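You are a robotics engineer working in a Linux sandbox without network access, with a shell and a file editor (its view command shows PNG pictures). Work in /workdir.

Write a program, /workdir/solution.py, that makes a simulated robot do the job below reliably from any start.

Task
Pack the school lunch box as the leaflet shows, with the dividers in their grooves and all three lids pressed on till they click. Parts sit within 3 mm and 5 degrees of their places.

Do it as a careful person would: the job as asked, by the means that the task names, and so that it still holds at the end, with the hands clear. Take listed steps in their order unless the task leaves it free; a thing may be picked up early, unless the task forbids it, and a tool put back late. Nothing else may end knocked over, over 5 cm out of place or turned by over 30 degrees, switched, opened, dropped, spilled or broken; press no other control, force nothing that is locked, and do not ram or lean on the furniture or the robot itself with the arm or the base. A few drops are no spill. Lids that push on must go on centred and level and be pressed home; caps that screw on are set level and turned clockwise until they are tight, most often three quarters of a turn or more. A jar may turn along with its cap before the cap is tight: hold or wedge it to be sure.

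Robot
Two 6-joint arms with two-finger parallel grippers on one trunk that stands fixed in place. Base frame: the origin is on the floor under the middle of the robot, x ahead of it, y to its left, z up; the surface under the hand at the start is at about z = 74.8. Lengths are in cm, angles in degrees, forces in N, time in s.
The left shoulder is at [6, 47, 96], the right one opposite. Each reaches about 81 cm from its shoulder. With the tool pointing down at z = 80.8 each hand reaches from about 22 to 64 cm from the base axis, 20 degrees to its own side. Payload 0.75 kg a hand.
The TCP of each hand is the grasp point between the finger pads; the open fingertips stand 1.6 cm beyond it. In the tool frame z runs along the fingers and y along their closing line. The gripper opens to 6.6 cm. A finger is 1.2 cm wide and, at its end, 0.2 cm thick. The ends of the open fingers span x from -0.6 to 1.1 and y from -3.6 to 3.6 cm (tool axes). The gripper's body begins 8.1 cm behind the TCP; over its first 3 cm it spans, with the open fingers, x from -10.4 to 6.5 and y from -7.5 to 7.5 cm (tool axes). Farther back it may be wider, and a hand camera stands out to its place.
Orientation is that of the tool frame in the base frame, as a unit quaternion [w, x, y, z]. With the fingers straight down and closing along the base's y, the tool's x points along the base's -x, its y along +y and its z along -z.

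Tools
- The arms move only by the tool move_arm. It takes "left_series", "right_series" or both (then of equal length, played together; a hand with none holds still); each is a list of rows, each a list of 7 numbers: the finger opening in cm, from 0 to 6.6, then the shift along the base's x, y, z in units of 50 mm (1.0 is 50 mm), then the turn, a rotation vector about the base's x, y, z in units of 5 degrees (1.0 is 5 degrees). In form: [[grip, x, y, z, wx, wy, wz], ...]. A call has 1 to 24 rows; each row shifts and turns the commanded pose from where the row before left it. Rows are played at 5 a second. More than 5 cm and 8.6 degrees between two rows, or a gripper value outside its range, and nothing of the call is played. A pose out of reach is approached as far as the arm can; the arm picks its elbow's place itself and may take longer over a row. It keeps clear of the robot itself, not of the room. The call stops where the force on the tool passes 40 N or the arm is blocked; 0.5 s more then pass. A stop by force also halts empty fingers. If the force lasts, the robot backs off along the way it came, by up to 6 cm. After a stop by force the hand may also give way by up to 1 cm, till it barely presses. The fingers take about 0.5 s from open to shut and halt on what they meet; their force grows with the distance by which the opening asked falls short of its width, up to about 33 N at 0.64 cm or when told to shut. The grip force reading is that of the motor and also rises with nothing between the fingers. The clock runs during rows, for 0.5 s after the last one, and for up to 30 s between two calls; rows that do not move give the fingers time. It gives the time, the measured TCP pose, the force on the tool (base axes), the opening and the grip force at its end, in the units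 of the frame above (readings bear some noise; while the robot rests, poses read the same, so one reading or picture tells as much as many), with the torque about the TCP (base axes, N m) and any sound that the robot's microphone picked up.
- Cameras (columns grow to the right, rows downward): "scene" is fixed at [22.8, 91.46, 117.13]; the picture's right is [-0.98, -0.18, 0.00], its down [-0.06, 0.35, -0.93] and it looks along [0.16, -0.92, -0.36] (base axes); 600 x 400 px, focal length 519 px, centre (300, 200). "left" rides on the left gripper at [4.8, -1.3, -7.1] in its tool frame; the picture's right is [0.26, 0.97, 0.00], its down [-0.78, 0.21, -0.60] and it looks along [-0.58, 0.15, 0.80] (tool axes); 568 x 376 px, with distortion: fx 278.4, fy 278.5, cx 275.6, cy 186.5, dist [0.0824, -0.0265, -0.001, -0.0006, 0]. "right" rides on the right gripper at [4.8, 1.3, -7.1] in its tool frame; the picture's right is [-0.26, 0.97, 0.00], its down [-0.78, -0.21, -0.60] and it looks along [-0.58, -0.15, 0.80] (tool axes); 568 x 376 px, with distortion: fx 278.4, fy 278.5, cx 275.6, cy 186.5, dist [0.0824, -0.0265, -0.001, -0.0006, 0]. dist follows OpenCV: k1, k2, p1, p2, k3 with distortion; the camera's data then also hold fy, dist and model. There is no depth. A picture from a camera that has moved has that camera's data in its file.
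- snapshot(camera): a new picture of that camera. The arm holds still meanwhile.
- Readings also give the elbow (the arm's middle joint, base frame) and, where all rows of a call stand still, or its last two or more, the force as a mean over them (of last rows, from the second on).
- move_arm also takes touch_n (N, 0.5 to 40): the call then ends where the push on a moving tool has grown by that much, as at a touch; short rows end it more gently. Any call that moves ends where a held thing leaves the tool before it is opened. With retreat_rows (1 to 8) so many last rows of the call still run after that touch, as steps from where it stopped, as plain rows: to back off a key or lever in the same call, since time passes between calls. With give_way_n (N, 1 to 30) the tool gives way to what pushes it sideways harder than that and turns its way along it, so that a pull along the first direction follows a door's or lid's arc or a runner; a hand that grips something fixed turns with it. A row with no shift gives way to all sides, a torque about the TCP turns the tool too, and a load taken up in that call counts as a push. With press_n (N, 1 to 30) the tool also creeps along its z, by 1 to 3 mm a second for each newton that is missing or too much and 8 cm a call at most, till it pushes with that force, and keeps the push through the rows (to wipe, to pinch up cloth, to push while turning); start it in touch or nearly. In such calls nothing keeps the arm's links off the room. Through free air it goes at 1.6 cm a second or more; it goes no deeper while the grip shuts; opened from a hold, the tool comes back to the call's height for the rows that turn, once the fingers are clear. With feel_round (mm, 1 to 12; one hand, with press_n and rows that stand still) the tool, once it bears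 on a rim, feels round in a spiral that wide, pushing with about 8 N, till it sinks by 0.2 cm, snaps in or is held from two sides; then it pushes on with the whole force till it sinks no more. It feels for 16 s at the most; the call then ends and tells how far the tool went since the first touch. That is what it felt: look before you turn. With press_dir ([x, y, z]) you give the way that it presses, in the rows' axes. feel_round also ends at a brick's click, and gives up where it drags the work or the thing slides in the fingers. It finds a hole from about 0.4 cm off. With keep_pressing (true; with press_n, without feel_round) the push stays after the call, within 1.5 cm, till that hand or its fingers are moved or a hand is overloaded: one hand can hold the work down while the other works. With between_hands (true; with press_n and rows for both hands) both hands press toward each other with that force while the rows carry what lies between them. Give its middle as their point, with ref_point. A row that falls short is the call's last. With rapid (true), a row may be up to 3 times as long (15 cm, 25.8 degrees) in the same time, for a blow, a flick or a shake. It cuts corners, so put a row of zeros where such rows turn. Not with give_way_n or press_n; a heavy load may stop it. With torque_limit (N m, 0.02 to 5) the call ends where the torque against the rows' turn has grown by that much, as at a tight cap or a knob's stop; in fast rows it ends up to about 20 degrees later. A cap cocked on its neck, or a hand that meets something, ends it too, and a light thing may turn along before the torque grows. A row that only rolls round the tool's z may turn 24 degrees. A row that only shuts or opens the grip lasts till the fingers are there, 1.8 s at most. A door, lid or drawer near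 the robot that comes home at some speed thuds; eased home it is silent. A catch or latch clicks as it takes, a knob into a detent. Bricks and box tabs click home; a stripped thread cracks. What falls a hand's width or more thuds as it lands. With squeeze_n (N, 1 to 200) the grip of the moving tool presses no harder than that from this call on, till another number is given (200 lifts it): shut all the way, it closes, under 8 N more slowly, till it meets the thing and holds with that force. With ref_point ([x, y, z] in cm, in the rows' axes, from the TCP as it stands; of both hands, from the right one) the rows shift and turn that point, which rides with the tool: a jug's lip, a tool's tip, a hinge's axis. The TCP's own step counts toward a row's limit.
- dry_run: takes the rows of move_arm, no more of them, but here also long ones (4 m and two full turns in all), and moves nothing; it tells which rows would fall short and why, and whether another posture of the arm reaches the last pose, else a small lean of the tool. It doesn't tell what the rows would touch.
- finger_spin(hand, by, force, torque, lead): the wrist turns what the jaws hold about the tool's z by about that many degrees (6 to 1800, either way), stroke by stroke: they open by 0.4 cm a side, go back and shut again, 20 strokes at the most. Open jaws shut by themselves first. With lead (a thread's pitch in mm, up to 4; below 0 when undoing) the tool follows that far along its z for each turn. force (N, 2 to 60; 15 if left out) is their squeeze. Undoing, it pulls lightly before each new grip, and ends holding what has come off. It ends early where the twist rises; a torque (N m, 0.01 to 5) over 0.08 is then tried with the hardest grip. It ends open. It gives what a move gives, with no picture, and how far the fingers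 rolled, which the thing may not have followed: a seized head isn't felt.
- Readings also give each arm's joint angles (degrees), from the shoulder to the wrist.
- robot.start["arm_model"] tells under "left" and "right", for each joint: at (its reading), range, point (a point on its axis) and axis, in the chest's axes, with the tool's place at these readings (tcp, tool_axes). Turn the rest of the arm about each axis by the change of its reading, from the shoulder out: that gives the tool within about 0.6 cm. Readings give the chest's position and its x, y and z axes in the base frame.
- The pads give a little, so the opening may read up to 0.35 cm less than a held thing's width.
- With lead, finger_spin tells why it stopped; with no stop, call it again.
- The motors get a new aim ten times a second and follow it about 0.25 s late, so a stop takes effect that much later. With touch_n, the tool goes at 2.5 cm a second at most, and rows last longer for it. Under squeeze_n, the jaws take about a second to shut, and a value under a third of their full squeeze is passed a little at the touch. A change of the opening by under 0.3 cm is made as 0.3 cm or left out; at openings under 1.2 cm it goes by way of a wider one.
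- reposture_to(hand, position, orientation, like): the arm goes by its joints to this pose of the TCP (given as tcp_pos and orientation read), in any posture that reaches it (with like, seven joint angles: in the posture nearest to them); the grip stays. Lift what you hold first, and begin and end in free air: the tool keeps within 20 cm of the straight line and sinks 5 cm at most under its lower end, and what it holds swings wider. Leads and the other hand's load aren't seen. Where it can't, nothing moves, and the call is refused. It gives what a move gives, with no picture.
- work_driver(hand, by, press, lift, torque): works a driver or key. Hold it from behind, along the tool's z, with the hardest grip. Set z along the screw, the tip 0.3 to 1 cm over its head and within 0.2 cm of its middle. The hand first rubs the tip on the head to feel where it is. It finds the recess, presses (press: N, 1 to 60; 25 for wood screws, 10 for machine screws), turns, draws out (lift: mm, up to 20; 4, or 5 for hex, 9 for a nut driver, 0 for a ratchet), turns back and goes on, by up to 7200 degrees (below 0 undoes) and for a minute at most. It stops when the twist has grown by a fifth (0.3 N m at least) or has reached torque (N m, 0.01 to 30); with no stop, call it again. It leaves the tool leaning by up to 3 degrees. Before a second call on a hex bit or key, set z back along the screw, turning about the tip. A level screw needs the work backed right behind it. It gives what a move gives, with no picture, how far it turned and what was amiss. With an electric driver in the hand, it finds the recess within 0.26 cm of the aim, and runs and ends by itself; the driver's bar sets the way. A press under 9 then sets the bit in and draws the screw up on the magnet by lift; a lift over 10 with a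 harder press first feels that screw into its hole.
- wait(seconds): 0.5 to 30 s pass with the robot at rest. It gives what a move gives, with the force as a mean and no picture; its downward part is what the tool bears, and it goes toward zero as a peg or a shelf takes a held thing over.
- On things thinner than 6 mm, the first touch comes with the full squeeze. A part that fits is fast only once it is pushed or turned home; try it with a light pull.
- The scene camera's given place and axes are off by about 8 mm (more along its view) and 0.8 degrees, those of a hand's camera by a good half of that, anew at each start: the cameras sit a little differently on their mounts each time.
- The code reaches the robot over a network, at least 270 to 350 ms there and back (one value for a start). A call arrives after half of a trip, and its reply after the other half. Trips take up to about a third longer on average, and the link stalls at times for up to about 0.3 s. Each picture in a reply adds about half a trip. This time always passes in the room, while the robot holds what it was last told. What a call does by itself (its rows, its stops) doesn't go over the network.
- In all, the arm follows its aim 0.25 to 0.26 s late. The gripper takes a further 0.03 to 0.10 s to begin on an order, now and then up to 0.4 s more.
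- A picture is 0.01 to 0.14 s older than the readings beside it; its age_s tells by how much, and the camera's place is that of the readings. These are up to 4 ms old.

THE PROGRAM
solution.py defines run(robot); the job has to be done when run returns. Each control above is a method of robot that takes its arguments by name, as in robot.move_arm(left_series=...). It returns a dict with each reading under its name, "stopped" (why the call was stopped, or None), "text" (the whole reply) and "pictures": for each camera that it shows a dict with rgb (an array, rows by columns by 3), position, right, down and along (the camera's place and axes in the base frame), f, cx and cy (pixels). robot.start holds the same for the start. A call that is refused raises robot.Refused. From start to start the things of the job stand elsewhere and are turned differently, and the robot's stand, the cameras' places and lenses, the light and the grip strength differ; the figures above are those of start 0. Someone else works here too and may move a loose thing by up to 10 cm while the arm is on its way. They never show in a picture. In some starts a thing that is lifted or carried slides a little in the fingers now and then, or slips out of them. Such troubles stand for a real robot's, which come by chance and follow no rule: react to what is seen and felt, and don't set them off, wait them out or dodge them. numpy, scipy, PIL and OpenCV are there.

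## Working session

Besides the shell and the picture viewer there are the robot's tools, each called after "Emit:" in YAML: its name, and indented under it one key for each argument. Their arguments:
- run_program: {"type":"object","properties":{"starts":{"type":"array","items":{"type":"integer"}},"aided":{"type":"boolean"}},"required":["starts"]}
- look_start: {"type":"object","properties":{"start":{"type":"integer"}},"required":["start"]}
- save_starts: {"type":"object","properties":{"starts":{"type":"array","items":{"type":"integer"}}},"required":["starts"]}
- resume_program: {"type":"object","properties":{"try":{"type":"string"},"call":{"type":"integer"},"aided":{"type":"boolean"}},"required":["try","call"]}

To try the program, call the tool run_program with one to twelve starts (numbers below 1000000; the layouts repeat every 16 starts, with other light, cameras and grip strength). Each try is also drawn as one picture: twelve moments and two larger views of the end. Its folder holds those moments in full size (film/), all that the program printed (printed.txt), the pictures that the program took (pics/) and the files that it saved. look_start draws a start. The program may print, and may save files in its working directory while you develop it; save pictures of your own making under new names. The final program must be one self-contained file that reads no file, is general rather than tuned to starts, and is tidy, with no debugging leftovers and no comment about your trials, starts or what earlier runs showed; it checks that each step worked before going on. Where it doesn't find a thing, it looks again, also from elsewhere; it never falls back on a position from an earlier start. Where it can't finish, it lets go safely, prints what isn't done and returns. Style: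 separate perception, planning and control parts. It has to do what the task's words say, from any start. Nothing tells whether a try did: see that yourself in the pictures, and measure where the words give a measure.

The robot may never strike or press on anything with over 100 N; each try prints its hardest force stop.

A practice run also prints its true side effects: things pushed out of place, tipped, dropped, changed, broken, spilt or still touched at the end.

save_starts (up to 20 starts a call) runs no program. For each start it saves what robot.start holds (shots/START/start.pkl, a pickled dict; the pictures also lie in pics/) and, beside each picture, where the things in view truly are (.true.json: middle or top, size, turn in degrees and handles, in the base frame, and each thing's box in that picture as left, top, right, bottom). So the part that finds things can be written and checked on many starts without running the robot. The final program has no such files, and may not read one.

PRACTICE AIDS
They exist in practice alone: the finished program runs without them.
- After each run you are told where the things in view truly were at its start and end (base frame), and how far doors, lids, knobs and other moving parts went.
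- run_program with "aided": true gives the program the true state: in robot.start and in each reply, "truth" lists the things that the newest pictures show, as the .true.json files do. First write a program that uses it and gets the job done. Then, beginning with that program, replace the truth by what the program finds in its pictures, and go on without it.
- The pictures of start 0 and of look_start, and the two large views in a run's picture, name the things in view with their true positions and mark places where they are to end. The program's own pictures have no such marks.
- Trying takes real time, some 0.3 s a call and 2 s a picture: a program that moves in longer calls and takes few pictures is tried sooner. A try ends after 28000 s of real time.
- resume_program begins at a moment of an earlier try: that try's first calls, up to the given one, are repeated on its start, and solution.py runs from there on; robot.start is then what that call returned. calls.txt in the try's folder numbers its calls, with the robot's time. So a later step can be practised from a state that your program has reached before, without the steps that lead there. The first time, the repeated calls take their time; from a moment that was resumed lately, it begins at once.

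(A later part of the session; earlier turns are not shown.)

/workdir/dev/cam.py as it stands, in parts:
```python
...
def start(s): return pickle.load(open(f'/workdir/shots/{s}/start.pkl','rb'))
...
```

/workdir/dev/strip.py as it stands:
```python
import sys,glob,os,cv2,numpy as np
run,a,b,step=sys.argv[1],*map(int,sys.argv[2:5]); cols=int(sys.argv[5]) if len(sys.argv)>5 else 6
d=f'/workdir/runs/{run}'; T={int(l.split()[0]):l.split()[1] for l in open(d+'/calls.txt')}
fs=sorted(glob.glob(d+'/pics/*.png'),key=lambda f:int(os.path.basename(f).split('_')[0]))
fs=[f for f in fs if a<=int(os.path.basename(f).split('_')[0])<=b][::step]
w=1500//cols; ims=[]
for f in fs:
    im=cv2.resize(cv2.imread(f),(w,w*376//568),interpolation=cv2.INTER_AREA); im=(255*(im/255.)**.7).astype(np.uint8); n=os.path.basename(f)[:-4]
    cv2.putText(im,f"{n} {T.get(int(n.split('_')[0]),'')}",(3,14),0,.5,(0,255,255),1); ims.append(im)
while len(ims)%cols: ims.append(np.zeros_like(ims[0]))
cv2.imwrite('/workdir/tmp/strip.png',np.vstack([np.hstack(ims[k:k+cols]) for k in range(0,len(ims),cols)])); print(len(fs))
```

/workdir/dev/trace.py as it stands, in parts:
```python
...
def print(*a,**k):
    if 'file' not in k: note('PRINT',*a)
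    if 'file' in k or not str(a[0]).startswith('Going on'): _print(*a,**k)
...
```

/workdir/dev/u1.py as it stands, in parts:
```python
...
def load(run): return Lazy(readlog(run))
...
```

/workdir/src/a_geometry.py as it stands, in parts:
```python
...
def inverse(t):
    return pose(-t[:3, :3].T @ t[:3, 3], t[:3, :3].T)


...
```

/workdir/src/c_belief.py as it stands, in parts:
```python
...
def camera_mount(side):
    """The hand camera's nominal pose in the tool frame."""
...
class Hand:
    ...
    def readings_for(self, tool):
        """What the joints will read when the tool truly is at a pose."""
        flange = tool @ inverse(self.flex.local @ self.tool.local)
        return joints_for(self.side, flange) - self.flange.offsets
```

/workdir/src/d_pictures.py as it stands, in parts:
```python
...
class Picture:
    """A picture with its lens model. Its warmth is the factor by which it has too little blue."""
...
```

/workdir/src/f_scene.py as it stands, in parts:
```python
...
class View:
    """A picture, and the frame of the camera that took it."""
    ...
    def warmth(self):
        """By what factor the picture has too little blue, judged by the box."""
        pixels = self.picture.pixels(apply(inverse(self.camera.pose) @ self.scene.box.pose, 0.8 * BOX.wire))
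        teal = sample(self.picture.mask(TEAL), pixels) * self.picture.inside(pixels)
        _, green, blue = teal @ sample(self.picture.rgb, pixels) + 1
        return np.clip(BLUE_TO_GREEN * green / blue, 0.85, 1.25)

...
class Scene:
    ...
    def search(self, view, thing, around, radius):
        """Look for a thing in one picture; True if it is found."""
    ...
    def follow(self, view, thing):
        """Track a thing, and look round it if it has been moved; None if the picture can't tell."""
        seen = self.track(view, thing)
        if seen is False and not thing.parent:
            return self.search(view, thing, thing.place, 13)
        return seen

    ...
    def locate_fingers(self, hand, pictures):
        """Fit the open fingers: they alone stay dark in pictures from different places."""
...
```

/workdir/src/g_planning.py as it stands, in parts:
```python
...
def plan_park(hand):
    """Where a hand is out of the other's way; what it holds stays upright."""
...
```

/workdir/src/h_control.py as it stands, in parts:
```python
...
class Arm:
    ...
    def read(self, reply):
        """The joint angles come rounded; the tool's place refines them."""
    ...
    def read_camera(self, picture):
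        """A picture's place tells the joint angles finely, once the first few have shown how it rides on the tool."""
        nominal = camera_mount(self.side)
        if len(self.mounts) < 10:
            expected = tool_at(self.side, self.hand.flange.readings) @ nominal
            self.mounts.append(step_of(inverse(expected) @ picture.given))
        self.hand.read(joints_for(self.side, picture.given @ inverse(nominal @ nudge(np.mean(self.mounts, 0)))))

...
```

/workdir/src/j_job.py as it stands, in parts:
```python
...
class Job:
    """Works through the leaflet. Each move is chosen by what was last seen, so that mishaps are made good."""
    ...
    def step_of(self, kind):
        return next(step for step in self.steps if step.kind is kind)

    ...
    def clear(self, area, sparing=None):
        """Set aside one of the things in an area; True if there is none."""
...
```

```bash
cd /workdir && cat src/c_belief.py src/h_control.py
```

```text
# =============================================================================
# Perception: what is believed about the arms and the things
# =============================================================================
def carry_step(source, target):
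    """The matrix that restates a small step of one pose as a step of another."""
    relative = inverse(target) @ source
    rotation = relative[:3, :3]
    result = np.zeros((6, 6))
    result[:3, :3] = result[3:, 3:] = rotation
    result[:3, 3:] = np.cross(relative[:3, 3], rotation.T).T * DEG
    return result


class Belief:
    """An extended Kalman filter over a tree of frames, six numbers to each."""

    def __init__(self):
        self.frames = []
        self.covariance = np.zeros((0, 0))

    def add(self, frame, sigmas):
        size = len(self.covariance)
        self.frames.append(frame)
        self.covariance = np.pad(self.covariance, (0, 6))
        self.covariance[size:, size:] = np.diag(np.square(sigmas))
        return slice(size, size + 6)

    def doubt(self, frame, sigmas):
        """The frame may have moved by about that much along and about its own axes."""
        self.covariance[frame.slot, frame.slot] += np.diag(np.square(sigmas))

    def reset(self, frame, parent, local, sigmas):
        """Forget all about a frame and begin anew."""
        self.covariance[frame.slot] = self.covariance[:, frame.slot] = 0
        frame.parent, frame.local = parent, local
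        self.doubt(frame, sigmas)

    def fade(self, frame, keep, sigmas):
        """Let a frame's local pose decay toward none at all."""
        frame.local = nudge(keep * step_of(frame.local))
        self.covariance[frame.slot] *= keep
        self.covariance[:, frame.slot] *= keep
        self.doubt(frame, np.sqrt(1 - keep ** 2) * np.asarray(sigmas))

    def attach(self, frame, parent):
        """From now on the frame rides with that parent; None is the room."""
        at = frame.pose
        rows = frame.sensitivity(at) - (parent.sensitivity(at) if parent else 0)
        self.covariance[frame.slot] = rows @ self.covariance
        self.covariance[:, frame.slot] = self.covariance @ rows.T
        frame.parent, frame.local = parent, inverse(parent.pose) @ at if parent else at

    def displace(self, frame, offset):
        """Put a frame elsewhere on the same body."""
        rows = carry_step(np.eye(4), offset)
        self.covariance[frame.slot] = rows @ self.covariance[frame.slot]
        self.covariance[:, frame.slot] = self.covariance[:, frame.slot] @ rows.T
        frame.local = frame.local @ offset

    def relative(self, frame, viewer):
        """How the state's errors move a frame as seen from another, or in the room."""
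        at = frame.pose
        return frame.sensitivity(at) - (viewer.sensitivity(at) if viewer else 0)

    def spread(self, frame, viewer=None):
        rows = self.relative(frame, viewer)
        return rows @ self.covariance @ rows.T

    def surprise(self, rows, misfit, noise):
        return misfit @ np.linalg.solve(rows @ self.covariance @ rows.T + noise, misfit)

    def update(self, rows, misfit, noise):
        shared = self.covariance @ rows.T
        gain = np.linalg.solve(rows @ shared + noise, shared.T).T
        step = gain @ misfit
        covariance = self.covariance - gain @ shared.T
        self.covariance = (covariance + covariance.T) / 2 + np.diag((0.03 * step) ** 2)
        for frame in self.frames:
            frame.correct(step[frame.slot])


class Frame:
    """An uncertain pose, relative to a parent frame or to the room."""

    def __init__(self, belief, parent, local, sigmas):
        self.belief, self.parent, self.local = belief, parent, local
        self.slot = belief.add(self, sigmas)

    @property
    def pose(self):
        return self.parent.pose @ self.local if self.parent else self.local

    def sensitivity(self, at):
        """How the state's errors move a pose that rides with this frame."""
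        rows = self.parent.sensitivity(at) if self.parent else np.zeros((6, len(self.belief.covariance)))
        rows[:, self.slot] += carry_step(self.pose, at)
        return rows

    def correct(self, step):
        self.local = self.local @ nudge(step)


class Flange:
    """The frame at an arm's end: its joints' readings are off by unknown angles."""

    def __init__(self, belief, side):
        self.belief, self.side = belief, side
        self.readings, self.offsets = np.zeros(6), np.zeros(6)
        self.slot = belief.add(self, [0.9, 0.7, 0.7, 2.5, 2.0, 4.0])

    @property
    def pose(self):
        return tool_at(self.side, self.readings + self.offsets)

    def sensitivity(self, at):
        _, points, axes = chain(self.side, self.readings + self.offsets)
        rows = np.zeros((6, len(self.belief.covariance)))
        rows[:3, self.slot] = at[:3, :3].T @ np.cross(axes, at[:3, 3] - points).T * DEG
        rows[3:, self.slot] = at[:3, :3].T @ axes.T
        return rows

    def correct(self, step):
        self.offsets = self.offsets + step


def camera_mount(side):
    """The hand camera's nominal pose in the tool frame."""
    sign = 1 if side == "left" else -1
    right, along = np.array([0.2565 * sign, 0.9665, 0.0]), np.array([-0.5762, 0.153 * sign, 0.8028])
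    along /= np.linalg.norm(along)
    right = (right - along * (right @ along)) / np.linalg.norm(right)
    return pose([4.8, -1.3 * sign, -7.05], np.stack([right, np.cross(along, right), along], 1))


class Hand:
    """Where a hand's fingers and camera truly are, given its arm's readings."""
    FLEX = [0.07, 0.07, 0.07, 0.12, 0.12, 0.12]

    def __init__(self, belief, side):
        self.belief, self.side = belief, side
        self.flange = Flange(belief, side)
        self.flex = Frame(belief, self.flange, np.eye(4), self.FLEX)
        self.tool = Frame(belief, self.flex, np.eye(4), [0.1, 0.1, 0.15, 0.2, 0.2, 0.2])
        self.camera = Frame(belief, self.tool, camera_mount(side), [0.35, 0.35, 0.5, 0.4, 0.4, 0.4])
        self.opening, self.held, self.warmth = OPEN, None, 1.0

    def read(self, readings):
        """Take in the joint angles as the motors report them."""
        travel = np.linalg.norm(readings - self.flange.readings)
        self.belief.fade(self.flex, np.exp(-travel / 60), self.FLEX)
        self.flange.readings = readings

    def readings_for(self, tool):
        """What the joints will read when the tool truly is at a pose."""
        flange = tool @ inverse(self.flex.local @ self.tool.local)
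        return joints_for(self.side, flange) - self.flange.offsets


# =============================================================================
# Control: moving the arms
# =============================================================================
class Joints:
    """Sag and friction of an arm's soft joints, learnt from where the arm comes to rest."""
    STIFFNESS = np.array([2.0, 4.4, 3.9, 0.6, 1.2, 0.25])  # N m a degree
    FRICTION = np.array([0.19, 1.0, 0.38, 0.25, 0.35, 0.33])  # degrees by which a joint trails
    STILL = np.array([0.05, 0.08, 0.12, 0.12, 0.12, 0.2])  # a smaller turn isn't asked for

    def __init__(self):
        self.terms = np.c_[[0, -0.1, 0.25, 0, 0, 0], self.FRICTION]
        self.spread = np.array([np.diag([0.5 * f, 0.15 * f]) ** 2 for f in self.FRICTION])

    @staticmethod
    def loading(angles):
        """How the arm's weight adds to each joint's sag, and by what factor it changes its friction."""
        _, points, axes = chain("left", angles)
        load = np.linalg.norm((points[3] + 8 * axes[5] - points[0])[:2]) / 50
        return np.array([0, 1.7 * load, 0, 0, 0, 0]), np.array([1, 0.28 + 0.9 * load, 1, 1, 1, 1])

    def aim(self, angles, senses):
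        """The command under which joints that turn in those senses arrive at those angles."""
        sag, factors = self.loading(angles)
        return angles - sag - self.terms[:, 0] + self.terms[:, 1] * factors * senses

    def learn(self, angles, misses, senses, travel):
        factors = self.loading(angles)[1]
        for j, friction in enumerate(self.FRICTION):
            self.spread[j] += np.diag([0.03 + 0.15 * friction * min(travel / 40, 1), 0.01 * friction]) ** 2
            if senses[j]:
                row = np.array([1, -senses[j] * factors[j]])
                gain = self.spread[j] @ row / (row @ self.spread[j] @ row + 0.13 ** 2)
                self.terms[j] += gain * np.clip(misses[j], -0.5, 0.5)
                self.spread[j] -= np.outer(gain, row @ self.spread[j])


def paced(costs):
    """Where along a path each row ends, if a row may cost one: gentle at both ends."""
    total = max(costs.sum(), 1e-6)
    count = int(total) + 3
    rows = np.arange(count)
    speeds = np.minimum(np.minimum((rows + 1) / 2, 0.15 * 2.0 ** (count - 1 - rows)), 1)
    while speeds.sum() < total:
        speeds = np.insert(speeds, len(speeds) // 2, 1)
    marks = np.cumsum(speeds) / speeds.sum() * total
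    return np.interp(marks, np.r_[0, np.cumsum(costs)], np.arange(len(costs) + 1))


class Arm:
    """Moves one hand along true poses."""

    def __init__(self, robot, hand):
        self.robot, self.hand, self.side = robot, hand, hand.side
        self.joints = Joints()
        self.grip = self.release = OPEN
        self.adrift, self.clicks, self.mounts = False, 0, []
        self.read(robot.start)
        self.command = tool_at(self.side, self.joints.aim(hand.flange.readings, 0))

    @property
    def pose(self):
        return self.hand.tool.pose

    def read(self, reply):
        """The joint angles come rounded; the tool's place refines them."""
        self.reply = reply
        self.clicks += bool(re.search(r"heard:.*(snap|click)", reply["text"]))
        mirror = -1 if self.side == "left" else 1
        angles = np.array(reply[self.side + "_joint angles"])[[0, 1, 3, 4, 5, 6]] * [mirror, 1, 1, mirror, 1, mirror]
        place = tool_at(self.side, angles)[:3, 3]
        self.hand.read(angles + np.linalg.pinv(lever_arms(self.side, angles, place), 0.1)
                       @ (reply[self.side + "_tcp_pos"] - place))
        self.hand.opening = reply[self.side + "_gripper_width"]

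    def read_camera(self, picture):
        """A picture's place tells the joint angles finely, once the first few have shown how it rides on the tool."""
        nominal = camera_mount(self.side)
        if len(self.mounts) < 10:
            expected = tool_at(self.side, self.hand.flange.readings) @ nominal
            self.mounts.append(step_of(inverse(expected) @ picture.given))
        self.hand.read(joints_for(self.side, picture.given @ inverse(nominal @ nudge(np.mean(self.mounts, 0)))))

    def play(self, commands, **options):
        """Send commanded poses as rows; tells why they were stopped, if so."""
        rows = []
        for command in commands:
            shift = command[:3, 3] - self.command[:3, 3]
            rotation = turn_vector(command[:3, :3] @ self.command[:3, :3].T)
            count = int(max(np.linalg.norm(shift) / 4.8, np.linalg.norm(rotation) / 8.4)) + 1
            rows += [[float(self.grip), *map(float, np.r_[shift, rotation] / 5 / count)]] * count
            self.command = command
        for part in np.array_split(np.array(rows), (len(rows) + 23) // 24):
            self.read(self.robot.move_arm(**{self.side + "_series": part.tolist()}, **options))
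            stopped = self.reply["stopped"] or ("out of reach" if "hand out of reach" in self.reply["text"] else None)
            if stopped:
                return self.lose_command(stopped)
        return None

    def lose_command(self, reason):
        """The arm isn't where it was sent, so its commanded pose is only roughly known."""
        self.command, self.adrift = tool_at(self.side, self.hand.flange.readings), True
        return reason

    def follow(self, path, pace=3.5, free=True, **options):
        """Go along close true poses by so many cm a row, making up for sag and friction."""
        start = self.hand.flange.readings
        joints = np.array([self.hand.readings_for(tool) for tool in path])
        steps = np.array([gap(a, b) for a, b in zip(path, path[1:])])
        costs = np.max([steps[:, 0] / pace, steps[:, 1] / (2.2 * pace),
                        np.abs(np.diff(joints, axis=0)).max(1) / (3 * pace)], axis=0)
        anchor, senses, commands = start.copy(), np.zeros(6), []
        for at in paced(costs):
            angles = np.array([np.interp(at, np.arange(len(path)), joint) for joint in joints.T])
            moving = np.abs(angles - anchor) > Joints.STILL
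            senses[moving], anchor[moving] = np.sign(angles - anchor)[moving], angles[moving]
            commands.append(tool_at(self.side, self.joints.aim(angles, senses)))
        commands += [commands[-1]] * 2 + [tool_at(self.side, self.joints.aim(angles, 0))]
        stopped = self.play(commands, **options)
        if free and not stopped:
            if not self.adrift and gap(self.pose, path[-1])[0] > 1.7:
                self.adrift = True
                return "it fell short"
            misses = self.hand.flange.readings - angles
            self.joints.learn(angles, misses, senses * (not self.adrift), np.linalg.norm(angles - start))
        return stopped

    def go(self, target, pace=1.0, **options):
        return self.follow(line(self.pose, target), pace, **options)

    def push(self, force):
        """Press straight down with about that force, and let up again."""
        angles = self.hand.flange.readings
        torques = -lever_arms(self.side, angles, tool_at(self.side, angles)[:3, 3])[2] / DEG / 100
        resting = self.joints.aim(angles, 0)
        loaded = self.joints.aim(angles, np.clip(torques * 20, -1, 1)) + force * torques / Joints.STIFFNESS
        shares = [0.25, 0.5, 0.7, 0.85, 1, 1, 1, 1]
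        stopped = self.play([tool_at(self.side, resting + share * (loaded - resting)) for share in shares])
        self.play([tool_at(self.side, self.joints.aim(self.hand.flange.readings, 0))] * 2)
        return stopped

    def anchor(self):
        """Put the commanded pose at a known place again, as is needed after a stop."""
        command = tool_at(self.side, self.joints.aim(self.hand.flange.readings, 0))
        vector = turn_vector(command[:3, :3]) * DEG
        angle = np.linalg.norm(vector)
        try:
            self.read(self.robot.reposture_to(
                hand=self.side, position=command[:3, 3].tolist(), like=self.reply[self.side + "_joint angles"],
                orientation=np.r_[np.cos(angle / 2), np.sin(angle / 2) * vector / angle].tolist()))
        except self.robot.Refused:
            return
        self.command, self.adrift = command, bool(self.reply["stopped"])

    def set_grip(self, opening, rows=3, **options):
        self.grip = opening
        return self.play([self.command] * rows, **options)
```

```bash
cd /workdir && python dev/strip.py 026_start161 139 215 1 4; cat runs/026_start161/pics/158_right.json | head -c 900
```

```text
25
{"position": [25.62, -1.77, 97.37], "right": [-0.8103, 0.574, 0.1186], "down": [0.2766, 0.1961, 0.9407], "along": [0.5167, 0.7951, -0.3176], "f": 278.4, "cx": 275.6, "cy": 186.5, "fy": 278.5, "dist": [0.0824, -0.0265, -0.001, -0.0006, 0], "model": "radial", "age_s": 0.039}
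```

View /workdir/tmp/strip.png

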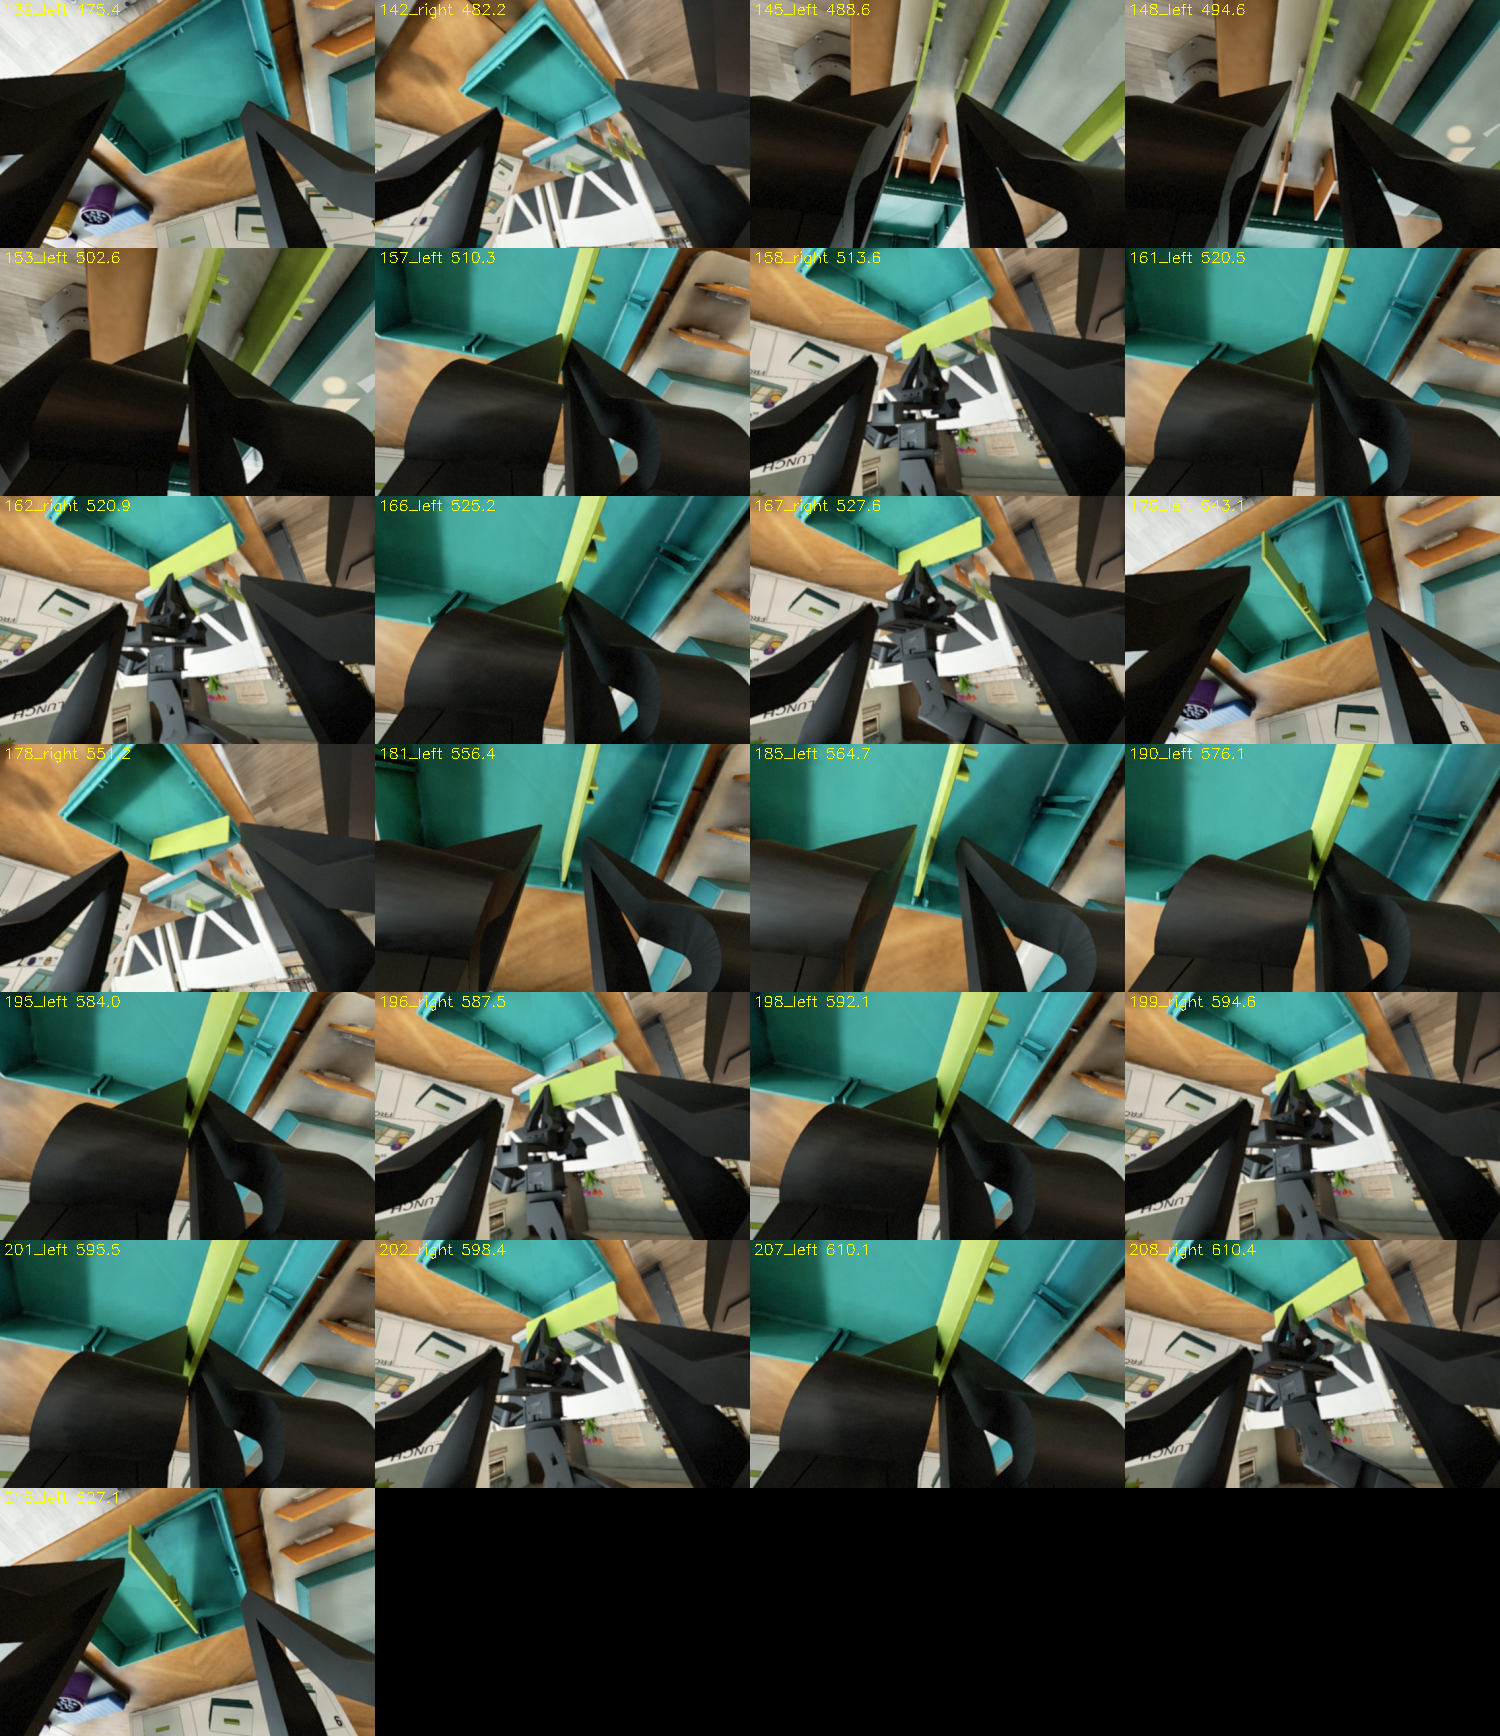

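```bash
cd /workdir && cat dev/replay.py; cat dev/build.sh; sed -n 1,32p runs/027_start161/notes.txt | cut -c1-200; ls runs/027_start161/pics | grep png | head -24 | tr '\n' ' '; cat src/d_pictures.py
```

```text
"""Replay a run's recorded pictures through the program; the arms arrive exactly. usage: replay.py RUN START NPICS"""
import sys,os,glob,json,pickle
run_,start_,limit=sys.argv[1],sys.argv[2],int(sys.argv[3])
os.chdir('/workdir/tmp/rp')
for f in ('log.pkls',):
    if os.path.exists(f): os.remove(f)
SRC=os.environ.get('SRC','/workdir/src')
for f in sorted(glob.glob(SRC+'/*.py')): exec(compile(open(f).read(),f,'exec'))
files=sorted(glob.glob(f'/workdir/runs/{run_}/pics/*.png'),key=lambda f:int(os.path.basename(f).split('_')[0]))[3:]
class Stop(BaseException): pass
class Fake:
    Refused=KeyError; start=pickle.load(open(f'/workdir/shots/{start_}/start.pkl','rb')); k=0
    def snapshot(s,camera):
        f=files[s.k]; s.k+=1
        if camera not in f or s.k>limit: print('stop at',f,'wanted',camera); raise Stop
        c=json.load(open(f[:-4]+'.json')); c['rgb']=np.ascontiguousarray(cv2.imread(f)[...,::-1]); s.name=os.path.basename(f)
        return {'pictures':{camera:c},'text':''}
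fake=Fake()
def _follow(s,path,pace=3.5,free=True,**k): s.hand.read(s.hand.readings_for(path[-1]))
def _grip(s,opening,rows=3,**k):
    s.grip=opening; s.hand.opening=opening or WIDTH[0]
WIDTH=[0]
_shut=Handler.shut
def shut(s,arm,thing,grasp): WIDTH[0]=GRIPS[thing.kind].width-.1; _shut(s,arm,thing,grasp)
Handler.shut=shut; Arm.follow=_follow; Arm.set_grip=_grip
_rc=Arm.read_camera
def rc(s,p):
    if not s.mounts:
        a=Arm(fake,Hand(Belief(),s.side)); _rc(a,Picture(fake.start['pictures'][s.side])); s.mounts=a.mounts*10
    before=s.pose; _rc(s,p); d=gap(before,s.pose)
    if d[0]>1.5: note('  DIVERGED',fake.name,np.round(d,1))
Arm.read_camera=rc
exec(open('/workdir/dev/trace.py').read()); DEVLOOK=False
def rel(thing):
    sc=TR.scene
    if thing is sc.box: return f'est {thing.place} {yaw_of(thing.pose):.1f} t{tilt_of(thing.pose):.1f} {fake.name}'
    return f'est {step_of(inverse(sc.box.pose)@thing.pose)} {fake.name}'
TR.rel=rel
if os.environ.get('HOOK'): exec(open(os.environ['HOOK']).read())
try: run(fake)
except Stop: pass
#!/bin/bash
cd /workdir
cat src/*.py dev/trace.py "$@" > solution.py && python3 -m py_compile solution.py && rm -rf __pycache__
   3    10   #0 adopt lunch box m0.89 [47.86 14.39 74.8 ] y1 t0 [46.2, 13.8, 77.1]
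   3    10 calibrate left
   7    26  fingers True [-0.17  0.02 -0.23  0.03  0.15 -0.09]
   8    30 offsets [ 0.08 -0.27  0.    0.24 -1.4   1.91] w1.14 true [46.2, 13.8] 0 est [47.29 13.66] -0.3
   8    30 calibrate right
  13    49  fingers True [ 0.09 -0.24 -0.66  0.21 -0.53 -0.38]
  14    52 offsets [-0.35 -0.35  0.29  2.11 -3.21 -0.18] w1.13 true [46.2, 13.8] 0 est [47.25 14.15] 0.4
  21    81 mat [47.5 44.5] 0 1.41
  21    81 mat [ 47. -16.] 0 1.06
  21    81 mats True edges 28.5 65.0 [[46.2, 43.8, 76.0], [45.2, -16.4, 75.4]]
  31   204 found 26 []
  31   204 drag P[37.5  17.09 74.8 ]
  39   231    grip left 0 -> 0.67 22.1
  46   254  INSPECT lunch box true [36.6, 17.1] 1 est [37.61 17.17] 1.2
  46   254 take long divider <left c0.6 at[2.65 0.  ] y0 l-0 t0,0>
  48   260    #30 adopt long divider m0.98 [35.24 49.21 76.  ] y-90 t0 [34.7, 48.8, 78.0]
  52   271    grip left 0 -> 0.2 21.9
  53   274    #32 l long divider True 58/72 v0.26 true [-1.35 31.63  4.5 ] foot 1.5 y0 t7 est [-1.75 32.18  5.16] y-90.1 t1.8
  53   274 slot_in left goal[0.   3.6  0.33]
  56   285    #33 l long divider True 63/74 v0.27 true [ 0.57  3.79 10.1 ] foot 8.0 y90 t1 est [ 0.24  3.6  10.91] y-0.1 t5.7
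  56   285    #34 r long divider True 86/86 v1.30 true [ 0.57  3.79 10.1 ] foot 8.0 y90 t1 est [ 0.28  3.58 10.34] y-0.4 t0.6
  57   289    #35 l long divider True 69/73 v0.32 true [0.47 3.89 8.  ] foot 5.1 y90 t6 est [0.28 3.65 8.14] y-0.5 t5.6
  57   289    #36 r long divider True 83/83 v1.29 true [0.47 3.89 8.  ] foot 5.2 y90 t6 est [0.29 3.66 8.12] y-0.5 t5.6
  58   292    go left err [-0.05 -0.05  0.32] [-5.5, 4.7, -1.7]
  58   292    #37 l long divider True 69/74 v0.32 true [0.26 3.7  8.1 ] foot 5.3 y91 t6 est [0.06 3.52 8.22] y-0.1 t5.4
  58   292    #38 r long divider True 82/83 v1.29 true [0.26 3.7  8.1 ] foot 5.3 y91 t6 est [0.06 3.53 8.21] y-0.1 t5.4
  58   292    servo [-0.04 -0.08  0.32 -0.21  0.36 -0.09]
  61   304    #39 l long divider True 66/72 v0.32 true [0.  3.8 4.8] foot 2.6 y90 t1 est [0.05 3.56 4.96] y-0.3 t0.5
  61   304    #40 r long divider True 64/66 v1.06 true [0.  3.8 4.8] foot 2.7 y90 t1 est [-0.07  3.57  4.96] y-0.1 t0.6
  61   304    ends [-0.06 -0.06  2.52 -0.06 -0.03  2.63] true [0.  3.8 4.8] foot 2.7 y90 t1 est [-0.07  3.57  4.96] y-0.1 t0.6
  62   308  LETGO long divider fall 0.00 true [-0.1  3.8  2.6] foot 0.4 y90 t1 est [0.08 3.4  2.71] y-0.1 t0.7
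  69   327 INSPECT long divider true [-0.1  3.8  2.4] foot 0.4 y90 t0 est [0.07 3.56 2.48] y-0.1 t0.4
000_left.png 000_right.png 000_scene.png 005_left.png 008_left.png 010_left.png 013_left.png 015_left.png 018_left.png 022_right.png 024_right.png 027_right.png 029_right.png 032_right.png 036_left.png 039_right.png 041_left.png 044_right.png 046_left.png 049_left.png 052_right.png 055_right.png 058_left.png 061_left.png 

# =============================================================================
# Perception: fitting outlines to pictures
# =============================================================================
GLOOM = 36  # below this brightness, fading into a shadow looks like an edge


class Colour:
    """A soft test of hue, saturation and brightness: each rises, holds and falls over four values."""

    def __init__(self, hue, saturation, brightness):
        self.limits = [hue] + [tuple(limits) + (300, 301)[:4 - len(limits)] for limits in (saturation, brightness)]

    def __call__(self, hsv):
        middle = np.mean(self.limits[0])
        hue = wrap(hsv[..., 0] - middle) + middle
        hue, saturation, brightness = [np.interp(value, limits, [0, 1, 1, 0]) for value, limits
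                                       in zip((hue, hsv[..., 1], hsv[..., 2]), self.limits)]
        return np.maximum(hue, np.interp(hsv[..., 1], [0.05, 0.12], [1, 0])) * saturation * brightness


def as_bytes(shares):
    return np.round(shares * 255).astype(np.uint8)


class Picture:
    """A picture with its lens model. Its warmth is the factor by which it has too little blue."""

    def __init__(self, data, warmth=1.0):
        self.data = data
        self.rgb = np.ascontiguousarray(np.asarray(data["rgb"])[..., :3], np.uint8)
        self.gains = np.array([warmth ** -0.6, 1, warmth], np.float32)
        self.size = np.array(self.rgb.shape[1::-1])
        self.focal = np.array([data["f"], data.get("fy", data["f"])], float)
        self.centre = np.array([data["cx"], data["cy"]], float) - 0.5
        self.lens = np.array(data.get("dist", np.zeros(5)), float)
        u, _, vt = np.linalg.svd(np.stack([data["right"], data["down"], data["along"]], 1))
        self.given = pose(data["position"], u @ vt)
        smooth = self.smoothed()
        palest = smooth.min(-1)
        self.tones = as_bytes(np.sqrt(smooth / 255))
        self.glare = as_bytes(palest > max(0.93 * np.percentile(palest, 99.5), 200))
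        self.gloom = as_bytes(cv2.dilate(smooth.max(-1), np.ones((5, 5))) < GLOOM)
        self.masks = {}

    def smoothed(self):
        return cv2.GaussianBlur(self.rgb.astype(np.float32), (0, 0), 0.8)

    @functools.lru_cache(maxsize=1)
    def hsv(self):
        """The colours without the cast; what is washed out to white stays so."""
        smooth = self.smoothed()
        return cv2.cvtColor(smooth * self.gains / (1 + (self.gains - 1) * smooth / 255), cv2.COLOR_RGB2HSV)

    def pixels(self, points):
        """Where points in the camera's frame show."""
        flat = points[..., :2] / np.maximum(points[..., 2:], 0.05)
        x, y = flat[..., 0], flat[..., 1]
        k1, k2, p1, p2, _ = self.lens
        r2 = np.minimum(x * x + y * y, 2.5)
        gain = 1 + k1 * r2 + k2 * r2 * r2
        bent = np.stack([x * gain + 2 * p1 * x * y + p2 * (r2 + 2 * x * x),
                         y * gain + 2 * p2 * x * y + p1 * (r2 + 2 * y * y)], -1)
        return bent * self.focal + self.centre

    def rays(self, pixels):
        """Directions in the camera's frame, of unit depth."""
        flat = (np.asarray(pixels, float) - self.centre) / self.focal
        depth = np.ones_like(flat[..., :1])
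        for _ in range(4):
            flat = flat + (pixels - self.pixels(np.concatenate([flat, depth], -1))) / self.focal / 1.04
        return np.concatenate([flat, depth], -1)

    def inside(self, pixels, margin=3):
        return ((pixels > margin) & (pixels < self.size - 1 - margin)).all(-1)

    def mask(self, colour):
        if colour not in self.masks:
            self.masks[colour] = as_bytes(colour(self.hsv()))
        return self.masks[colour]


def sample(image, pixels):
    """An image's values between its pixels, from 0 to 1."""
    spots = pixels.reshape(len(pixels), -1, 2).astype(np.float32)
    values = cv2.remap(image, spots[..., 0], spots[..., 1], cv2.INTER_LINEAR, borderMode=cv2.BORDER_REPLICATE)
    return values.reshape(pixels.shape[:-1] + image.shape[2:]) / np.float32(255)


def hidden(rays, depths, screens):
    """Which rays meet a screen before that depth. A screen is (the camera's pose in its frame, solids)."""
    result = np.zeros(rays.shape[:-1], bool)
    for camera, solids in screens:
        directions = rays @ camera[:3, :3].T
        for solid in solids:
            result |= solid.entry(camera[:3, 3], directions) < depths
    return result


def silhouette(picture, solids, seen, spacing=4.0):
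    """Evenly spaced points on the solids' outlines, and the outlines' directions there."""
    points, tangents = [np.zeros((0, 3))], [np.zeros((0, 3))]
    for solid in solids:
        corners = apply(seen, solid.corners)
        flat = corners[:, :2] / np.maximum(corners[:, 2:], 0.5)
        order = cv2.convexHull(flat.astype(np.float32), returnPoints=False).ravel()
        a, b = order, np.roll(order, -1)
        ahead = (corners[a, 2] > 0.5) & (corners[b, 2] > 0.5)
        if not ahead.any():
            continue
        a, b = a[ahead], b[ahead]
        lengths = np.linalg.norm(flat[a] - flat[b], axis=1) * picture.focal[0]
        ends = np.cumsum(lengths)
        at = np.arange(spacing / 2, min(ends[-1], 2e4), spacing)
        edge = np.searchsorted(ends, at)
        share = 1 - (ends[edge] - at) / lengths[edge]
        a, b = a[edge], b[edge]
        share = share * corners[a, 2] / (share * corners[a, 2] + (1 - share) * corners[b, 2])
        tangents.append(solid.corners[b] - solid.corners[a])
        points.append(solid.corners[a] + share[:, None] * tangents[-1])
    return np.vstack(points), np.vstack(tangents)


def in_view(picture, points, tangents, solids, seen, screens, margin=3):
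    """Those outline points that nothing hides, with their pixels and outward normals."""
    ahead = apply(seen, points)
    pixels = picture.pixels(ahead)
    along = picture.pixels(apply(seen, points + 1e-3 * tangents)) - pixels
    normals = np.c_[along[:, 1], -along[:, 0]] / (np.linalg.norm(along, axis=1, keepdims=True) + 1e-12)
    keep = np.flatnonzero(picture.inside(pixels, margin))
    beyond = picture.rays(pixels[keep, None] + normals[keep, None] * np.array([[0.7], [3.0]]))
    keep = keep[~hidden(beyond, np.inf, [(inverse(seen), solids)]).any(1)]
    around = picture.rays(pixels[keep, None] + 4 * np.array([[1, 0], [-1, 0], [0, 1], [0, -1]]))
    keep = keep[~hidden(around, ahead[keep, 2:] - 0.15, screens).any(1)]
    return points[keep], pixels[keep], normals[keep]


def find_edges(picture, colour, pixels, normals, reach):
    """How far along each normal the colour ends, to a fraction of a pixel; nan where it doesn't."""
    offsets = np.arange(-reach - 3, reach + 3.01)
    line = pixels[:, None] + normals[:, None] * offsets[:, None]
    like, tones = sample(picture.mask(colour), line), sample(picture.tones, line)
    inner, outer = np.maximum(like[:, :-6], like[:, 1:-5]), np.minimum(like[:, 6:], like[:, 5:-1])
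    step = np.linalg.norm(tones[:, 1:-5] + tones[:, 2:-4] - tones[:, 5:-1] - tones[:, 4:-2], axis=-1) / 2
    score = step / (step + 0.075) * np.sqrt(inner) * (1 - 0.65 * outer) * (1 - sample(picture.gloom, line[:, 3:-3]))
    best = np.argmax(score * (1 - 0.35 * np.abs(offsets[3:-3]) / reach), 1)
    edge = offsets[3:-3][best]
    across = np.arange(-3, 3.01, 0.5)
    beside = np.c_[-normals[:, 1], normals[:, 0]][:, None, None] * np.array([[-1.2], [0], [1.2]])
    for _ in range(2):
        line = pixels[:, None] + normals[:, None] * (edge[:, None] + across)[..., None]
        shades = sample(picture.rgb, line[:, :, None] + beside).mean(2)
        near, far = shades[:, 1:4].mean(1, keepdims=True), shades[:, -4:-1].mean(1, keepdims=True)
        cover = ((shades - far) * (near - far)).sum(-1) / (((near - far) ** 2).sum(-1) + 1e-9)
        edge = edge + np.clip(np.clip(cover, 0, 1)[:, 2:-2].sum(1) / 2 - 2.25, -1, 1)
    return np.where(score[np.arange(len(best)), best] > 0.25, edge, np.nan)


def edge_slopes(picture, seen, points, normals):
    """How far outline points move along their normals for a step of the pose."""
    pixels = picture.pixels(apply(seen, points))
    moved = [picture.pixels(apply(seen @ nudge(1e-3 * step), points)) for step in np.eye(6)]
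    return np.stack([((other - pixels) * normals).sum(1) * 1e3 for other in moved], 1)


class Fit:
    """The pose, in the camera's frame, at which outlines best lie on the edges of their colours.

    outlines(pose) lists a colour, points, pixels and normals for each part in view.
    Where glare has washed the colour out or gloom has swallowed it, no edge is expected."""

    def __init__(self, picture, outlines, guess, spread):
        self.pose, self.expected, self.matched = guess, 0, 0
        self.information, self.pull = np.zeros((6, 6)), np.zeros(6)
        parts = outlines(guess)
        if sum(len(part[1]) for part in parts) < 8:
            return
        slopes = np.vstack([edge_slopes(picture, guess, points, normals) for _, points, _, normals in parts])
        widest = 2.5 * np.sqrt(np.percentile(((slopes @ spread) * slopes).sum(1), 80))
        prior = np.linalg.inv(spread)
        for reach in [r for r in (36, 26, 18, 12, 8) if r < 1.4 * widest] + [6, 4, 3, 3]:
            self.refine(picture, parts, reach, prior, step_of(inverse(guess) @ self.pose))
            parts = outlines(self.pose)

    def refine(self, picture, parts, reach, prior, so_far):
        self.expected, self.matched = sum(len(part[1]) for part in parts), 0
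        if self.expected < 8:
            return
        edges = np.concatenate([find_edges(picture, colour, pixels, normals, reach)
                                for colour, _, pixels, normals in parts])
        slopes = np.vstack([edge_slopes(picture, self.pose, points, normals) for _, points, _, normals in parts])
        pixels, normals = [np.vstack([part[index] for part in parts]) for index in (2, 3)]
        blind = sample(picture.glare, pixels - 3 * normals) + sample(picture.gloom, pixels) > 0.5
        self.expected -= int((blind & np.isnan(edges)).sum())
        slopes, edges = slopes[np.isfinite(edges)], edges[np.isfinite(edges)]
        step, scale = np.zeros(6), max(reach / 4, 0.75)
        for tolerance in np.array([3, 3, 1, 1, 1, 1]) * scale:
            weights = 0.3 / scale ** 2 / (1 + ((edges - slopes @ step) / tolerance) ** 2) ** 2
            self.information = slopes.T @ (slopes * weights[:, None])
            step = np.linalg.solve(self.information + prior, slopes.T @ (weights * edges) - prior @ so_far)
        misses = edges - slopes @ step
        self.pose, self.pull = self.pose @ nudge(step), slopes.T @ (weights * misses)
        self.matched = int((np.abs(misses) < 1.5).sum())

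    @property
    def share(self):
        return self.matched / max(self.expected, 1)

    def measurement(self, guess):
        """Rows and values of unit noise that measure the step from a guess to the true pose."""
        values, vectors = np.linalg.eigh(self.information)
        roots, vectors = np.sqrt(values[values > 1e-4]), vectors[:, values > 1e-4]
        rows = (vectors * roots).T
        return rows, rows @ step_of(inverse(guess) @ self.pose) + vectors.T @ self.pull / roots
```

```bash
mkdir -p /workdir/tmp/rp && cd /workdir && ls shots | tr '\n' ' ' && cat > dev/r161.py <<'E'
import sys,os,glob,json,pickle
for f in sorted(glob.glob('/workdir/src/*.py')): exec(compile(open(f).read(),f,'exec'))
np.set_printoptions(precision=2,suppress=True,linewidth=200)
RUN=sys.argv[1]
files=sorted(glob.glob(f'/workdir/runs/{RUN}/pics/*.png'),key=lambda f:int(os.path.basename(f).split('_')[0]))[3:]
class Fake:
    Refused=KeyError; start=pickle.load(open('/workdir/shots/161/start.pkl','rb')); f=None
    def snapshot(s,camera):
        c=json.load(open(s.f[:-4]+'.json')); c['rgb']=np.ascontiguousarray(cv2.imread(s.f)[...,::-1])
        return {'pictures':{camera:c},'text':''}
fake=Fake(); job=Job(fake); sc=job.scene
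for a in job.mover.arms.values():
    a.read_camera(Picture(fake.start['pictures'][a.side])); a.mounts=a.mounts*10
    a.hand.read(a.hand.readings_for(plan_park(a.hand)))
def view(f):
    fake.f=f; return job.mover.view(job.mover.arms['left' if 'left' in f else 'right'])
_fit=View.fit; FITS=[]
def fit(s,*a): r=_fit(s,*a); FITS.append(r); return r
View.fit=fit
def show(): r=[f'{f.matched}/{f.expected}v{f.visible:.2f}' for f in FITS[:4]]; FITS.clear(); return r
v=view(files[0]); print(sc.search(v,sc.box,np.array([46,0]),35),sc.box.place); show()
pics={'left':[],'right':[]}; W={'left':[],'right':[]}; loc={'left':False,'right':False}
for f in files[1:int(sys.argv[2])]:
    v=view(f); side='left' if 'left' in f else 'right'; h=sc.hands[side]
    r=sc.follow(v,sc.box)
    if r: W[side].append(v.warmth()); h.warmth=np.median(W[side])
    pics[side].append(v.picture)
    loc[side]=loc[side] or (len(pics[side])>3 and sc.locate_fingers(h,pics[side]))
    print(os.path.basename(f),r,show(),loc[side],h.flange.offsets,step_of(inverse(camera_mount(side))@h.camera.local),sc.box.place,'%.2f'%h.warmth)
E
python dev/r161.py 026_start161 17; python dev/r161.py 027_start161 11
```

```text
0 1 10 11 12 13 14 15 161 2 3 4 5 6 7 8 9 True [47.68 14.36 74.8 ]
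008_left.png True ['124/133v0.72'] False [ 0.09 -0.43 -0.16  0.06 -0.91  2.52] [ 0.13  0.02 -0.26 -0.09 -0.08 -0.05] [48.02 13.49 74.8 ] 1.14
010_left.png True ['187/187v0.68'] False [ 0.19  0.26 -0.42 -0.29 -2.1   3.43] [-0.17 -0.02 -0.48  0.21  0.07  0.12] [47.09 12.72 74.82] 1.14
013_left.png True ['106/138v0.47', '129/140v0.47'] False [ 0.01 -0.09 -0.29 -0.12 -1.66  2.72] [-0.06  0.24  0.05  0.14  0.11  0.13] [47.46 13.21 74.83] 1.14
015_left.png True ['186/188v0.80'] True [ 0.07 -0.19 -0.33 -0.05 -1.09  2.68] [-0.16  0.01 -0.25 -0.04  0.07 -0.14] [47.14 13.49 74.84] 1.14
018_left.png True ['99/152v0.56', '102/169v0.64'] True [ 0.11 -0.29  0.05  0.04 -1.31  2.54] [-0.17  0.01 -0.25 -0.05  0.09 -0.14] [47.15 13.68 74.85] 1.14
020_left.png True ['114/134v0.70'] True [ 0.06 -0.58  0.31 -0.08 -1.14  2.64] [-0.18 -0.   -0.24 -0.09  0.16 -0.13] [46.93 13.65 74.86] 1.14
024_right.png True ['135/141v0.64'] False [ 0.8  -0.38 -0.13 -0.78 -2.34  2.4 ] [ 0.11 -0.13 -0.4  -0.18 -0.05 -0.02] [47.83 14.75 74.87] 1.12
027_right.png True ['130/133v0.78'] False [ 0.51 -0.25 -0.2   0.61 -2.44  1.24] [ 0.04 -0.17 -0.48 -0.48 -0.35 -0.25] [46.84 14.66 74.87] 1.11
029_right.png True ['108/135v0.82'] False [ 0.54 -0.24  0.08  1.26 -3.01  1.28] [-0.08 -0.27 -0.89 -0.18 -0.66 -0.46] [47.   14.29 74.88] 1.12
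032_right.png True ['110/147v0.79', '110/146v0.79'] True [ 0.1  -0.41  0.28  1.9  -3.21  0.08] [ 0.11 -0.27 -0.65  0.09 -0.64 -0.36] [47.   14.5  74.89] 1.12
034_right.png True ['102/129v0.89', '108/129v0.89'] True [ 0.09 -0.45  0.3   1.93 -3.16  0.07] [ 0.1  -0.26 -0.65  0.12 -0.61 -0.36] [46.98 14.47 74.89] 1.12
037_right.png True ['90/111v0.75'] True [-0.01 -0.55  0.45  2.12 -3.2  -0.21] [ 0.11 -0.26 -0.65  0.15 -0.64 -0.36] [46.93 14.44 74.89] 1.12
039_right.png True ['157/161v1.10'] True [-0.02 -0.49  0.35  2.17 -3.14 -0.18] [ 0.11 -0.26 -0.65  0.12 -0.62 -0.36] [46.91 14.45 74.89] 1.12
042_right.png True ['95/112v0.86'] True [-0.08 -0.52  0.34  2.29 -3.13 -0.34] [ 0.1  -0.25 -0.65  0.19 -0.6  -0.36] [46.91 14.45 74.89] 1.12
044_right.png True ['59/72v0.55'] True [-0.11 -0.53  0.38  2.3  -3.17 -0.41] [ 0.09 -0.25 -0.66  0.2  -0.56 -0.36] [46.9  14.44 74.89] 1.12
047_right.png True ['137/137v1.09'] True [-0.13 -0.49  0.32  2.32 -3.12 -0.48] [ 0.09 -0.25 -0.66  0.18 -0.53 -0.35] [46.9  14.44 74.89] 1.12
True [47.87 14.46 74.8 ]
008_left.png True ['129/135v0.72'] False [ 0.05 -0.37 -0.18  0.51 -0.94  1.61] [ 0.09  0.06 -0.18 -0.11 -0.07 -0.04] [48.28 13.71 74.8 ] 1.14
010_left.png True ['115/166v0.65', '183/184v0.67'] False [ 0.14  0.19 -0.38  0.19 -2.11  2.6 ] [-0.22 -0.01 -0.38  0.23  0.02  0.08] [47.29 12.84 74.82] 1.14
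013_left.png True ['114/137v0.50'] False [-0.06 -0.15 -0.18  0.4  -1.81  1.72] [-0.06  0.29  0.14  0.19  0.11  0.12] [47.65 13.4  74.83] 1.14
015_left.png True ['128/140v0.62'] True [ 0.08 -0.14 -0.45  0.3  -1.18  2.1 ] [-0.18  0.01 -0.23  0.01  0.16 -0.09] [47.4  13.58 74.84] 1.14
018_left.png True ['106/149v0.56', '104/154v0.58'] True [ 0.09 -0.25 -0.03  0.26 -1.4   1.93] [-0.18  0.01 -0.24 -0.    0.18 -0.09] [47.33 13.68 74.85] 1.14
022_right.png True ['136/138v0.53'] False [ 0.29 -0.4  -0.2  -0.19 -1.79  1.44] [ 0.03 -0.05 -0.27 -0.12 -0.01  0.01] [47.81 14.29 74.85] 1.13
024_right.png True ['140/142v0.79'] False [-0.05 -0.28 -0.27  1.06 -1.86  0.24] [ 0.01 -0.06 -0.33 -0.39 -0.26 -0.19] [46.93 14.4  74.85] 1.11
027_right.png True ['103/130v0.76', '110/130v0.76'] False [ 0.03 -0.14 -0.05  1.56 -2.85  0.42] [-0.21 -0.19 -0.87  0.03 -0.57 -0.38] [47.28 13.95 74.86] 1.12
029_right.png True ['115/150v0.75', '118/149v0.75'] True [-0.35 -0.34  0.3   2.05 -3.24 -0.31] [ 0.09 -0.24 -0.66  0.24 -0.54 -0.39] [47.32 14.13 74.86] 1.12
032_right.png True ['103/123v0.81'] True [-0.36 -0.39  0.35  2.08 -3.23 -0.35] [ 0.08 -0.23 -0.66  0.26 -0.52 -0.39] [47.31 14.12 74.86] 1.13
```

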